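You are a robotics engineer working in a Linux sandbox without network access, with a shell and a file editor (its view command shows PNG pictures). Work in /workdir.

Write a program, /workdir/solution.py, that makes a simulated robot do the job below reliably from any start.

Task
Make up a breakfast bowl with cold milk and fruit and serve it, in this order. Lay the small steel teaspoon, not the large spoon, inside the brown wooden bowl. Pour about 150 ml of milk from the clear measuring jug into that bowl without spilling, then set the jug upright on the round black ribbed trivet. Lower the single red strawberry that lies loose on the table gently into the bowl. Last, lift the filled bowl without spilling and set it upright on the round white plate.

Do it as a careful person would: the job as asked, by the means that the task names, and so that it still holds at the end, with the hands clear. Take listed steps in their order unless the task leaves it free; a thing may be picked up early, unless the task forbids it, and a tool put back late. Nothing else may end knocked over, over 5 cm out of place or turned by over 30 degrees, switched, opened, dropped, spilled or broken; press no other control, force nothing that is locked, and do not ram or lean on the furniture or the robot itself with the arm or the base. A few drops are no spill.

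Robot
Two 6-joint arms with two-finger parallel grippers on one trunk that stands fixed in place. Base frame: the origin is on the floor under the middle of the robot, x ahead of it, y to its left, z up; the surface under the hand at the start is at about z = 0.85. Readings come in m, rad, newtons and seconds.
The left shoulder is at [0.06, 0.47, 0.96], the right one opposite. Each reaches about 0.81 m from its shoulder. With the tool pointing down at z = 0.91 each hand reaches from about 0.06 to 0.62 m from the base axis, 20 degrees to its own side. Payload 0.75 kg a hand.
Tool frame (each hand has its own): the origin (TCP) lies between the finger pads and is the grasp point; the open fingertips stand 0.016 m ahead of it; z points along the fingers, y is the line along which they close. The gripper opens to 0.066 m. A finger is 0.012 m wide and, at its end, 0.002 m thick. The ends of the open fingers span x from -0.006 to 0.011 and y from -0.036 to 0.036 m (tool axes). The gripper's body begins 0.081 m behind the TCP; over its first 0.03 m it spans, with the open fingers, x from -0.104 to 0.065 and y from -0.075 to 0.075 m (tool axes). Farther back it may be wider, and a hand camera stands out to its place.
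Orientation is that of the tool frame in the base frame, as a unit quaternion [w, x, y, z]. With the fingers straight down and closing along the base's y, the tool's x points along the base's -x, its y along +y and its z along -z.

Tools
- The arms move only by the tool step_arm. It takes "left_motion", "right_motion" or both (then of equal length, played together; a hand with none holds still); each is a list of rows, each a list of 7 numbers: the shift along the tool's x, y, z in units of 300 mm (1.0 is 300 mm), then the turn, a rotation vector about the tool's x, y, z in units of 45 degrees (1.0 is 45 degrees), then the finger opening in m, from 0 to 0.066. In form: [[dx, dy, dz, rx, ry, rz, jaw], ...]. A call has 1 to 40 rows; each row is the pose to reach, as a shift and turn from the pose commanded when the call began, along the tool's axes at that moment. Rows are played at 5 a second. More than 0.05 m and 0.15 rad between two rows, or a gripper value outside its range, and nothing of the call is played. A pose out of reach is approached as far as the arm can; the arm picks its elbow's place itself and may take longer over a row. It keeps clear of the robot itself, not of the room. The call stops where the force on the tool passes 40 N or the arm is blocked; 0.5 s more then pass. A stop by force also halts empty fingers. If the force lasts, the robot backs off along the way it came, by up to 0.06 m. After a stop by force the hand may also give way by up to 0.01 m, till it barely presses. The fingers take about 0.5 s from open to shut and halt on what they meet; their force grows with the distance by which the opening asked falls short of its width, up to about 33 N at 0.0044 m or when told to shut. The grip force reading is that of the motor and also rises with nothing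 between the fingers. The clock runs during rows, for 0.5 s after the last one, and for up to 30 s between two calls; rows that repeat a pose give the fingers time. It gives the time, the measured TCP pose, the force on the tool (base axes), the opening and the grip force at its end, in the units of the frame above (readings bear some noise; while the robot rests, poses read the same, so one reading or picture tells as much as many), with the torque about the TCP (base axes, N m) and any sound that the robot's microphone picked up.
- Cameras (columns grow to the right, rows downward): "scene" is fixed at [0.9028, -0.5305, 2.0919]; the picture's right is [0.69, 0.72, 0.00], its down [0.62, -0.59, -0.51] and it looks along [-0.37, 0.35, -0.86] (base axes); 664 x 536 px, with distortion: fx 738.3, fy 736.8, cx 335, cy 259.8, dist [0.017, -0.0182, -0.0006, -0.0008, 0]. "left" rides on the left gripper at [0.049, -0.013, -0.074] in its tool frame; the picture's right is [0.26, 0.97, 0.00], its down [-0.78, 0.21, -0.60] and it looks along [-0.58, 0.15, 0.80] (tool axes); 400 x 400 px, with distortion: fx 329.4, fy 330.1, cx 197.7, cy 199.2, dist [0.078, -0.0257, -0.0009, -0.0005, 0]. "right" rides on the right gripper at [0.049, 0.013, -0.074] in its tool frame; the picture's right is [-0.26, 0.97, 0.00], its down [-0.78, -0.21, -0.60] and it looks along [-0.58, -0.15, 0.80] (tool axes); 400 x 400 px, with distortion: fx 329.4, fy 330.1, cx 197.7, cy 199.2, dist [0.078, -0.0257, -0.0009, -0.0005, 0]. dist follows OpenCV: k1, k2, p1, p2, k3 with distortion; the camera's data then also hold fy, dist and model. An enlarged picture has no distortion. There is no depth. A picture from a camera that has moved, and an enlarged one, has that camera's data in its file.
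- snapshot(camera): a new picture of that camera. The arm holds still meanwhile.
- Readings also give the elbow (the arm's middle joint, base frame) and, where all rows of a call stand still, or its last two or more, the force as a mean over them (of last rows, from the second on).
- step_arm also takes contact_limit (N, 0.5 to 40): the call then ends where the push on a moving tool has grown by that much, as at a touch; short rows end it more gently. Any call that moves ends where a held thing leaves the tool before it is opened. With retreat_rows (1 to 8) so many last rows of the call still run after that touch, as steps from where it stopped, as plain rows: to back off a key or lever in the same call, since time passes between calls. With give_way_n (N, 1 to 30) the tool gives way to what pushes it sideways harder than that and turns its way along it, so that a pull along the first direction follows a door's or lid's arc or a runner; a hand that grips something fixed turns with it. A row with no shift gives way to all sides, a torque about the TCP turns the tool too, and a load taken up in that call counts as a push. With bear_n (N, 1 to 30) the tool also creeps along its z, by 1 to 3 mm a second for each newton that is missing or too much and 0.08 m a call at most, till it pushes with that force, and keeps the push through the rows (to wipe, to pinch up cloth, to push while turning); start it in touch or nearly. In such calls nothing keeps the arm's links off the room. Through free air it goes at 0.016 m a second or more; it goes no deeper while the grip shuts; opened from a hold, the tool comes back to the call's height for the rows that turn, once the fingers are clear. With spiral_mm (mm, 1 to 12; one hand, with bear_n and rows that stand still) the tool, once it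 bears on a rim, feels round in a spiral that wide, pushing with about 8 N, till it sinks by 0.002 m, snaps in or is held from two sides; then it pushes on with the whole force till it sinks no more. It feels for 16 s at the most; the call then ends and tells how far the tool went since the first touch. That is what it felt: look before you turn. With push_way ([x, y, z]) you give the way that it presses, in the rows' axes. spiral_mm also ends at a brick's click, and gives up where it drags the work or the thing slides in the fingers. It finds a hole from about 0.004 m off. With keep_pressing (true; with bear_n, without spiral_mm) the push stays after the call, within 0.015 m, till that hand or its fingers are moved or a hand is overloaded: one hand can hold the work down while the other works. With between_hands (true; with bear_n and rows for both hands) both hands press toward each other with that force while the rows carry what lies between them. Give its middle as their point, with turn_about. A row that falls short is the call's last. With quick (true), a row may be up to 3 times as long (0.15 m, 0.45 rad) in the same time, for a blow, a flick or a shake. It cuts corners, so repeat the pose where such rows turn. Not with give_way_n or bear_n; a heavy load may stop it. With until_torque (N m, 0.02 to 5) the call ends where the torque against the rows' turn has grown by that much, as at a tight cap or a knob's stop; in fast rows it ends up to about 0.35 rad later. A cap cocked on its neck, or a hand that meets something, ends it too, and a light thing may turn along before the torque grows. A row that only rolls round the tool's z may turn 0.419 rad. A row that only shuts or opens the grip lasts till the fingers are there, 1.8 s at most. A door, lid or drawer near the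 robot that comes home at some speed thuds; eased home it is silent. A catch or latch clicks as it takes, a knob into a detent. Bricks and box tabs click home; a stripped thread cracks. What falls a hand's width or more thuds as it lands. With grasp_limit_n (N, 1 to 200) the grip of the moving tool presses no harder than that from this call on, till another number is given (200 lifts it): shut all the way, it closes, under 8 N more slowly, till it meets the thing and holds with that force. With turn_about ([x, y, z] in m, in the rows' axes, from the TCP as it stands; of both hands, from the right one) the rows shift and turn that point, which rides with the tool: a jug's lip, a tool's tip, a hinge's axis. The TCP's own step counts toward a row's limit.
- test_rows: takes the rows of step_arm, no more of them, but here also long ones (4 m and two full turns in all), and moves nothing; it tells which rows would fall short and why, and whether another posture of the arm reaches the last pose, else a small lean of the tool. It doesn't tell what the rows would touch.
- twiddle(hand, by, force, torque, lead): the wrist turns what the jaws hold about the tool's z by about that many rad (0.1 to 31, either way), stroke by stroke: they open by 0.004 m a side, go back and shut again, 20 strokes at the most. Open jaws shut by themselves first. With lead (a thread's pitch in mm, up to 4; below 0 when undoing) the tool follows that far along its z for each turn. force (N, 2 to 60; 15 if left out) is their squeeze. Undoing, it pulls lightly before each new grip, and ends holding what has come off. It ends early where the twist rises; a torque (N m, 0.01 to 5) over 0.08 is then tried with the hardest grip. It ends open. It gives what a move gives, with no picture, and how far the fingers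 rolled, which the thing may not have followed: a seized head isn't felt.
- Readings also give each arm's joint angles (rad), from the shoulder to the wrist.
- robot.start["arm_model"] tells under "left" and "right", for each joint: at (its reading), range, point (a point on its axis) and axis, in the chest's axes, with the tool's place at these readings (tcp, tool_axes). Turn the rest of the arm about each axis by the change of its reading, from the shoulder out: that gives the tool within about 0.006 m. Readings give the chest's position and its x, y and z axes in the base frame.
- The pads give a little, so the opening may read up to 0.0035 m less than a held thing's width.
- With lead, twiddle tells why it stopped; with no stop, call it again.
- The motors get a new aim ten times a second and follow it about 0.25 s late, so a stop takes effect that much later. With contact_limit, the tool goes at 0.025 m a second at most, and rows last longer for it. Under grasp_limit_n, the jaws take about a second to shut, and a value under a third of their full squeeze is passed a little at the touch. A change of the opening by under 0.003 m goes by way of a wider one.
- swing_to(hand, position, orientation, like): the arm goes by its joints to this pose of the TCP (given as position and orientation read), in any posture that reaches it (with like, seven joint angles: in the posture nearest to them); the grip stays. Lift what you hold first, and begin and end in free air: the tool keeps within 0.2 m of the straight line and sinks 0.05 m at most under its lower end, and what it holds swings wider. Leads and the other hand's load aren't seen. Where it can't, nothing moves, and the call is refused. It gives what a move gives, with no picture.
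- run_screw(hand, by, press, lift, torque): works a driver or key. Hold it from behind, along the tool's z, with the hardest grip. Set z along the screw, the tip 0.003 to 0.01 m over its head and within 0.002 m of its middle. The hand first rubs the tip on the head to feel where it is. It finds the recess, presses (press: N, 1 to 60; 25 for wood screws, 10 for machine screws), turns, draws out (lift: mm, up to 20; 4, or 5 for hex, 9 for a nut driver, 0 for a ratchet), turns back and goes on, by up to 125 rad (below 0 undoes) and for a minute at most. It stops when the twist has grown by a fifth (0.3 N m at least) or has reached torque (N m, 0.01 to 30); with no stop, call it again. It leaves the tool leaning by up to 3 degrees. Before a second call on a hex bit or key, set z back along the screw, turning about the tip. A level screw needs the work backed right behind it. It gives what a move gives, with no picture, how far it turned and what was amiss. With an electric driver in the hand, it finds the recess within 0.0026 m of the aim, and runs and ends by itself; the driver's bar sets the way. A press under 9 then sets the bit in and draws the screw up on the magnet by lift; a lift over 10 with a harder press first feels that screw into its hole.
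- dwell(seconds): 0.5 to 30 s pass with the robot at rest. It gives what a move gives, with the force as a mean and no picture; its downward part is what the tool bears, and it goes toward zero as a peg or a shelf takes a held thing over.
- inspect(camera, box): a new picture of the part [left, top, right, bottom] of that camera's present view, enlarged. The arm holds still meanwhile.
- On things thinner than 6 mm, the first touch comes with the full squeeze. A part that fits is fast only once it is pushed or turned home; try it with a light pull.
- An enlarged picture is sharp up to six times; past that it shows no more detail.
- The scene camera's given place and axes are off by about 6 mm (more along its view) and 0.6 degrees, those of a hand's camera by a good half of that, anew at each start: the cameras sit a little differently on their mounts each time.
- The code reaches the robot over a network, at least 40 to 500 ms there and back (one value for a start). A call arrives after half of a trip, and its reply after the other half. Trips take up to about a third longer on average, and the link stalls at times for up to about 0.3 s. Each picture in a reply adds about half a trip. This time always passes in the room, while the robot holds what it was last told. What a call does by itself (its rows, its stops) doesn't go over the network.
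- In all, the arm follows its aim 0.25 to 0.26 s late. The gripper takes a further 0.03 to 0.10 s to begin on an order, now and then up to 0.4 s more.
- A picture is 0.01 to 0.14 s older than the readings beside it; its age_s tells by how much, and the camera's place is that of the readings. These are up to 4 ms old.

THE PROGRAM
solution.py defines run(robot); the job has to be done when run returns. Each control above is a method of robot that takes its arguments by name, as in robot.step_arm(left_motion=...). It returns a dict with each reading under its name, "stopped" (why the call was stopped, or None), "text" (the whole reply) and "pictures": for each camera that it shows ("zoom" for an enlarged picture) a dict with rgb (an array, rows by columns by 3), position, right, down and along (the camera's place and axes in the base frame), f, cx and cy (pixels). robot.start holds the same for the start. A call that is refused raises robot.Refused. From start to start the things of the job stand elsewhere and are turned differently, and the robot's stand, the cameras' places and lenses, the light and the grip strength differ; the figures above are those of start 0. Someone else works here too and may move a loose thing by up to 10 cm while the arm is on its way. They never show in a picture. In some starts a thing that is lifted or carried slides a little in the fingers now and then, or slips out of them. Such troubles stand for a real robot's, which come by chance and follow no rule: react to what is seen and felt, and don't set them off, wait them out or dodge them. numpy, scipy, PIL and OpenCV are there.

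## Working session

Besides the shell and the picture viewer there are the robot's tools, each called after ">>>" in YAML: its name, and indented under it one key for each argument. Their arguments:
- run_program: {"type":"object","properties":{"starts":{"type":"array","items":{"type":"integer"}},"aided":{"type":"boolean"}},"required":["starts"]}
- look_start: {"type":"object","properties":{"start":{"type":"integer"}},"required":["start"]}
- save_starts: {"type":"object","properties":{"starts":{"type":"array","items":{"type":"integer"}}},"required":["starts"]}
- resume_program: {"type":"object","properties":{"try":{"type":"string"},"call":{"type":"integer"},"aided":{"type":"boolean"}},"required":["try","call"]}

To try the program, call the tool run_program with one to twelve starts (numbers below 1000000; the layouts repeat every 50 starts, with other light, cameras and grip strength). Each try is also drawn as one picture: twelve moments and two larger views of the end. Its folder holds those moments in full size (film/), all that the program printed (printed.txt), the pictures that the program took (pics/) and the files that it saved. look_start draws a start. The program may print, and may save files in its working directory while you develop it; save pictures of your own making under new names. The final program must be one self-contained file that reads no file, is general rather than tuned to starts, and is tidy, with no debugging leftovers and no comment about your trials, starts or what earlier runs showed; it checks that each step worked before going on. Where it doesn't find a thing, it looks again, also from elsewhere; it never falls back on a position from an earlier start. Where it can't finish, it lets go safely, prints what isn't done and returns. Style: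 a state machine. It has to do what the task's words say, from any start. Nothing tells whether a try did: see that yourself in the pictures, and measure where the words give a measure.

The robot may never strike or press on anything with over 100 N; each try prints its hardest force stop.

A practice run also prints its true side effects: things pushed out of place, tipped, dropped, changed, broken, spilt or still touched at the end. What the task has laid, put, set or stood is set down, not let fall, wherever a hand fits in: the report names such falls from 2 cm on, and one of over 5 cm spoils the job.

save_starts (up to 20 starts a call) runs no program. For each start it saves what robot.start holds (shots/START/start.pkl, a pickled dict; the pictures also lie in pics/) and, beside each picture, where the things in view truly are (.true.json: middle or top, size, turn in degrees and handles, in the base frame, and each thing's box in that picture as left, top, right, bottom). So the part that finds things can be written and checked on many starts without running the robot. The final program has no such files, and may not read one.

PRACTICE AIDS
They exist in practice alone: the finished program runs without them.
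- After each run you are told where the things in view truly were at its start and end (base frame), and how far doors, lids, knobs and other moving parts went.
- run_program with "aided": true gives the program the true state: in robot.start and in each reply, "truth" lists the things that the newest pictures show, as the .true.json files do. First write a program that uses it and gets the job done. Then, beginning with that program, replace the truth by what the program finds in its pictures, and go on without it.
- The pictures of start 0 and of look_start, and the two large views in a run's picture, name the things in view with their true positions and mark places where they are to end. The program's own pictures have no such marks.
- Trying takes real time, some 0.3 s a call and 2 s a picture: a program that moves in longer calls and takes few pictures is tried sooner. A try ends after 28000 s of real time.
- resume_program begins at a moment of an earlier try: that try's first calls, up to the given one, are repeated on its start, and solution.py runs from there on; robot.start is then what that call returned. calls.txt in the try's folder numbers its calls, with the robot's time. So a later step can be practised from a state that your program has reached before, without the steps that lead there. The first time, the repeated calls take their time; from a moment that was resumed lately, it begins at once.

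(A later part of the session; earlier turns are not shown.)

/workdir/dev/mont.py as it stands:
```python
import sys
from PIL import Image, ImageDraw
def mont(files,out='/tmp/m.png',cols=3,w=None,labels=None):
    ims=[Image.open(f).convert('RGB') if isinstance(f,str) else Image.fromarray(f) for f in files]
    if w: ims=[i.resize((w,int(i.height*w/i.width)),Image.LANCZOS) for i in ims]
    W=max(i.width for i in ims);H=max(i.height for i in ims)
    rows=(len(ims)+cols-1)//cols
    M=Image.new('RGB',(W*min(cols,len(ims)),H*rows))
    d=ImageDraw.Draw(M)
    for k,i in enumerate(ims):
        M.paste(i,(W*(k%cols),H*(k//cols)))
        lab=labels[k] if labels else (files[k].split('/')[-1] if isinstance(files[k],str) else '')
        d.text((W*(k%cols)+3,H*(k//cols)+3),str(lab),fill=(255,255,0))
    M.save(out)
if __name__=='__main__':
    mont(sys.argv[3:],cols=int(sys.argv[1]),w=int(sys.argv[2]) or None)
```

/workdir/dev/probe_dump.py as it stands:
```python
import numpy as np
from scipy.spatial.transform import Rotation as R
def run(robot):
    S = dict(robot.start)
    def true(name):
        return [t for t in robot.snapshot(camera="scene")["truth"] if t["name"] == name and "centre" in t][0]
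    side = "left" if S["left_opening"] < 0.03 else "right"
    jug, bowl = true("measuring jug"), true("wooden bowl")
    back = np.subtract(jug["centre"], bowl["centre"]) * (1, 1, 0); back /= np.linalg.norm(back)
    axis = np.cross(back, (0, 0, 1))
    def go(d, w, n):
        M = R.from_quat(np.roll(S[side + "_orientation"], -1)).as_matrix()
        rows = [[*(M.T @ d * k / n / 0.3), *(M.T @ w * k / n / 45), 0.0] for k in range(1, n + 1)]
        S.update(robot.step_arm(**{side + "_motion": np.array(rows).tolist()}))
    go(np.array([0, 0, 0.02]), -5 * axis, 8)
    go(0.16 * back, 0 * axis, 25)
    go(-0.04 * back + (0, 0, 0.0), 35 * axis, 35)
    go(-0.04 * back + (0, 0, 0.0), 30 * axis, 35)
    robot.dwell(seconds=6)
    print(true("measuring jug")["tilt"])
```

View /tmp/m.png

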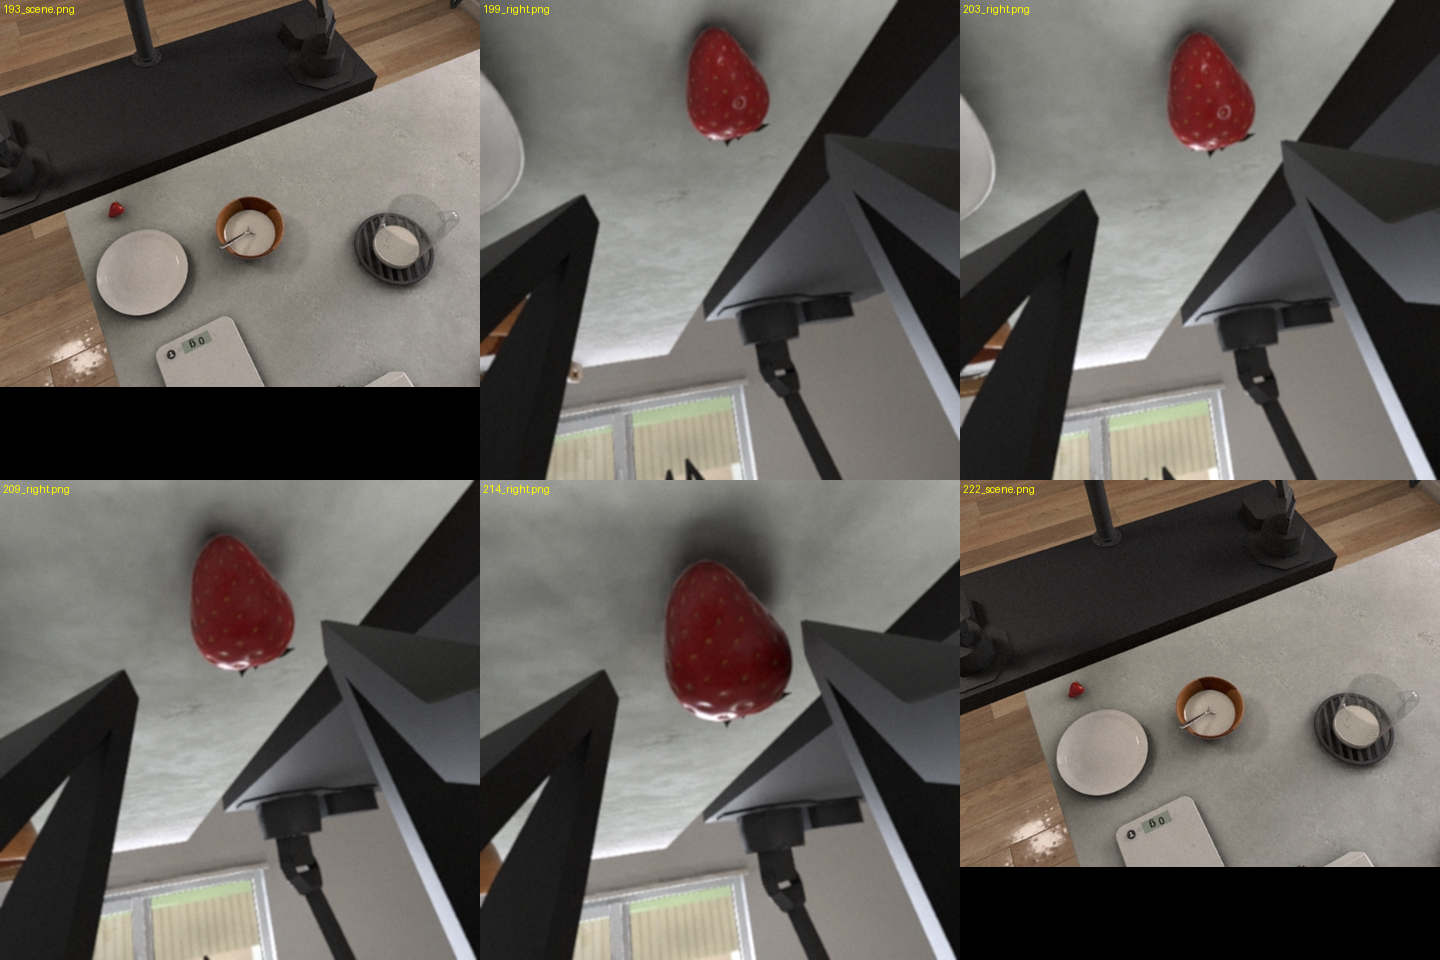

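```bash
cd /workdir && P=runs/057_start255/pics; python dev/mont.py 4 380 $P/199_right.png $P/228_right.png runs/057_start255/film/07_*.png runs/057_start255/film/08_*.png; python - <<'E'
import json
for n in ("199","228"):
    d=json.load(open(f"/workdir/runs/057_start255/pics/{n}_right.json")); print(n,d.get("position"),d.get("along"))
E
cp dev/probe_dump.py solution.py; md5sum solution.py
```

```text
199 [0.3248, -0.369, 0.9655] [-0.2572, 0.9071, -0.3331]
228 [0.323, -0.3683, 0.9656] [-0.263, 0.9056, -0.3326]
7fe0785a58ab9c6022a10e550241936a  solution.py
```

View /tmp/m.png

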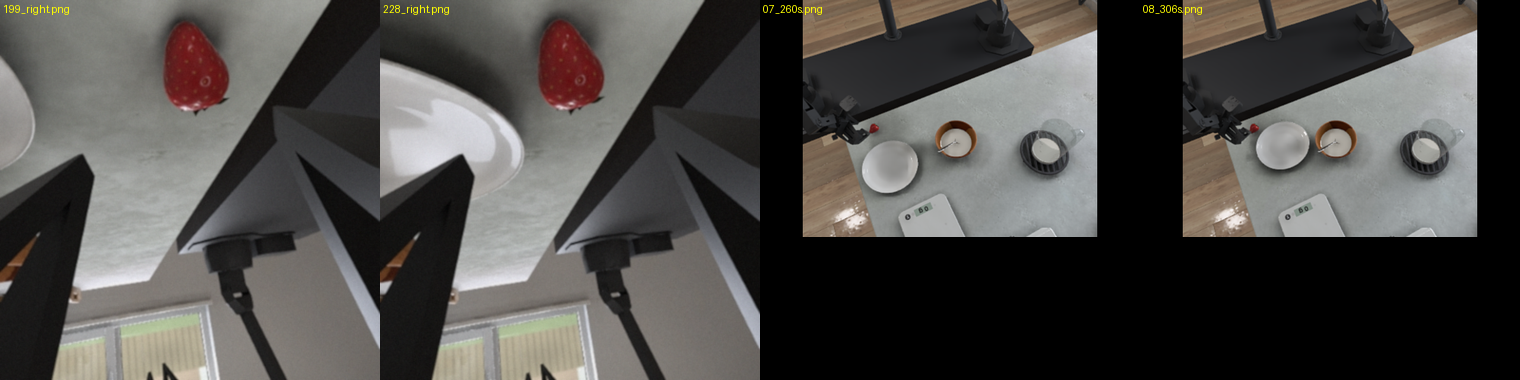

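>>> resume_program:
  try: "057_start248"
  call: 127
  aided: true

```text
start 248: the program ran to its end; ended at 204 s after 8 calls; force stops 0; side effects: measuring jug tipped; spilled 109 ml or g; measuring jug is still touched; something was spilt; picture: runs/058_start248/film.png
truly, at the start (base frame, m): teaspoon middle [0.299, 0.011, 0.857], turned -35.0 degrees; wooden bowl middle [0.466, -0.017, 0.882], turned 94.0 degrees; measuring jug middle [0.324, 0.218, 0.922], turned 156.0 degrees; trivet top [0.591, 0.261, 0.868], turned 53.0 degrees; strawberry middle [0.27, -0.195, 0.863], turned -99.0 degrees; side plate middle [0.415, -0.24, 0.86], turned -172.0 degrees; trivet middle [0.591, 0.261, 0.859], turned 53.0 degrees
truly, at the end (base frame, m): teaspoon middle [0.473, 0.002, 0.892], turned -104.0 degrees; wooden bowl middle [0.466, -0.017, 0.882], turned 94.0 degrees; measuring jug middle [0.163, -0.022, 1.026], turned 4.0 degrees; trivet top [0.591, 0.261, 0.868], turned 53.0 degrees; strawberry middle [0.27, -0.195, 0.863], turned -99.0 degrees; side plate middle [0.415, -0.24, 0.86], turned -172.0 degrees; kitchen scale middle [0.75, -0.25, 0.859], turned -90.0 degrees
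truly, parts that move: kitchen scale tare button slides from 0 (shut) to 2 (open) mm: -0 at the start, -0 to -0 on the way, -0 at the end; left hot plate heat dial turns from 210 (shut) to 0 (open) degrees: 210 at the start, 210 to 210 on the way, 210 at the end
113
```

>>> resume_program:
  try: "057_start254"
  call: 132
  aided: true

```text
start 254: the program ran to its end; ended at 201 s after 8 calls; force stops 0; side effects: measuring jug tipped; spilled 95 ml or g; measuring jug is still touched; something was spilt; picture: runs/059_start254/film.png
truly, at the start (base frame, m): teaspoon middle [0.26, -0.141, 0.857], turned 105.0 degrees; wooden bowl middle [0.45, -0.033, 0.882], turned -90.0 degrees; measuring jug middle [0.364, 0.249, 0.922], turned -112.0 degrees; trivet top [0.632, 0.271, 0.868], turned -39.0 degrees; strawberry middle [0.318, -0.18, 0.863], turned -88.0 degrees; side plate middle [0.507, -0.241, 0.86], turned -79.0 degrees
truly, at the end (base frame, m): teaspoon middle [0.477, -0.027, 0.894], turned -165.0 degrees; wooden bowl middle [0.45, -0.033, 0.882], turned -90.0 degrees; measuring jug middle [0.16, -0.13, 1.035], turned 36.0 degrees; trivet top [0.632, 0.271, 0.868], turned -39.0 degrees; strawberry middle [0.318, -0.18, 0.863], turned -88.0 degrees; side plate middle [0.507, -0.241, 0.86], turned -79.0 degrees; kitchen scale tare button middle [0.664, -0.305, 0.869], slid to -0.0 (shut 0.0, open 0.002); kitchen scale middle [0.75, -0.25, 0.859], turned -90.0 degrees
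truly, parts that move: kitchen scale tare button slides from 0 (shut) to 2 (open) mm: -0 at the start, -0 to -0 on the way, -0 at the end; left hot plate heat dial turns from 210 (shut) to 0 (open) degrees: 210 at the start, 210 to 210 on the way, 210 at the end
111
```

```bash
cd /workdir && cp dev/old/solution_v23_final.py solution.py && md5sum solution.py runs/057_start259/solution.py runs/056_start244/solution.py && python -c "import solution; print(callable(solution.run))"
```

```text
fb9d99e0dc80cba3af140929b0776e50  solution.py
fb9d99e0dc80cba3af140929b0776e50  runs/057_start259/solution.py
fb9d99e0dc80cba3af140929b0776e50  runs/056_start244/solution.py
True
```

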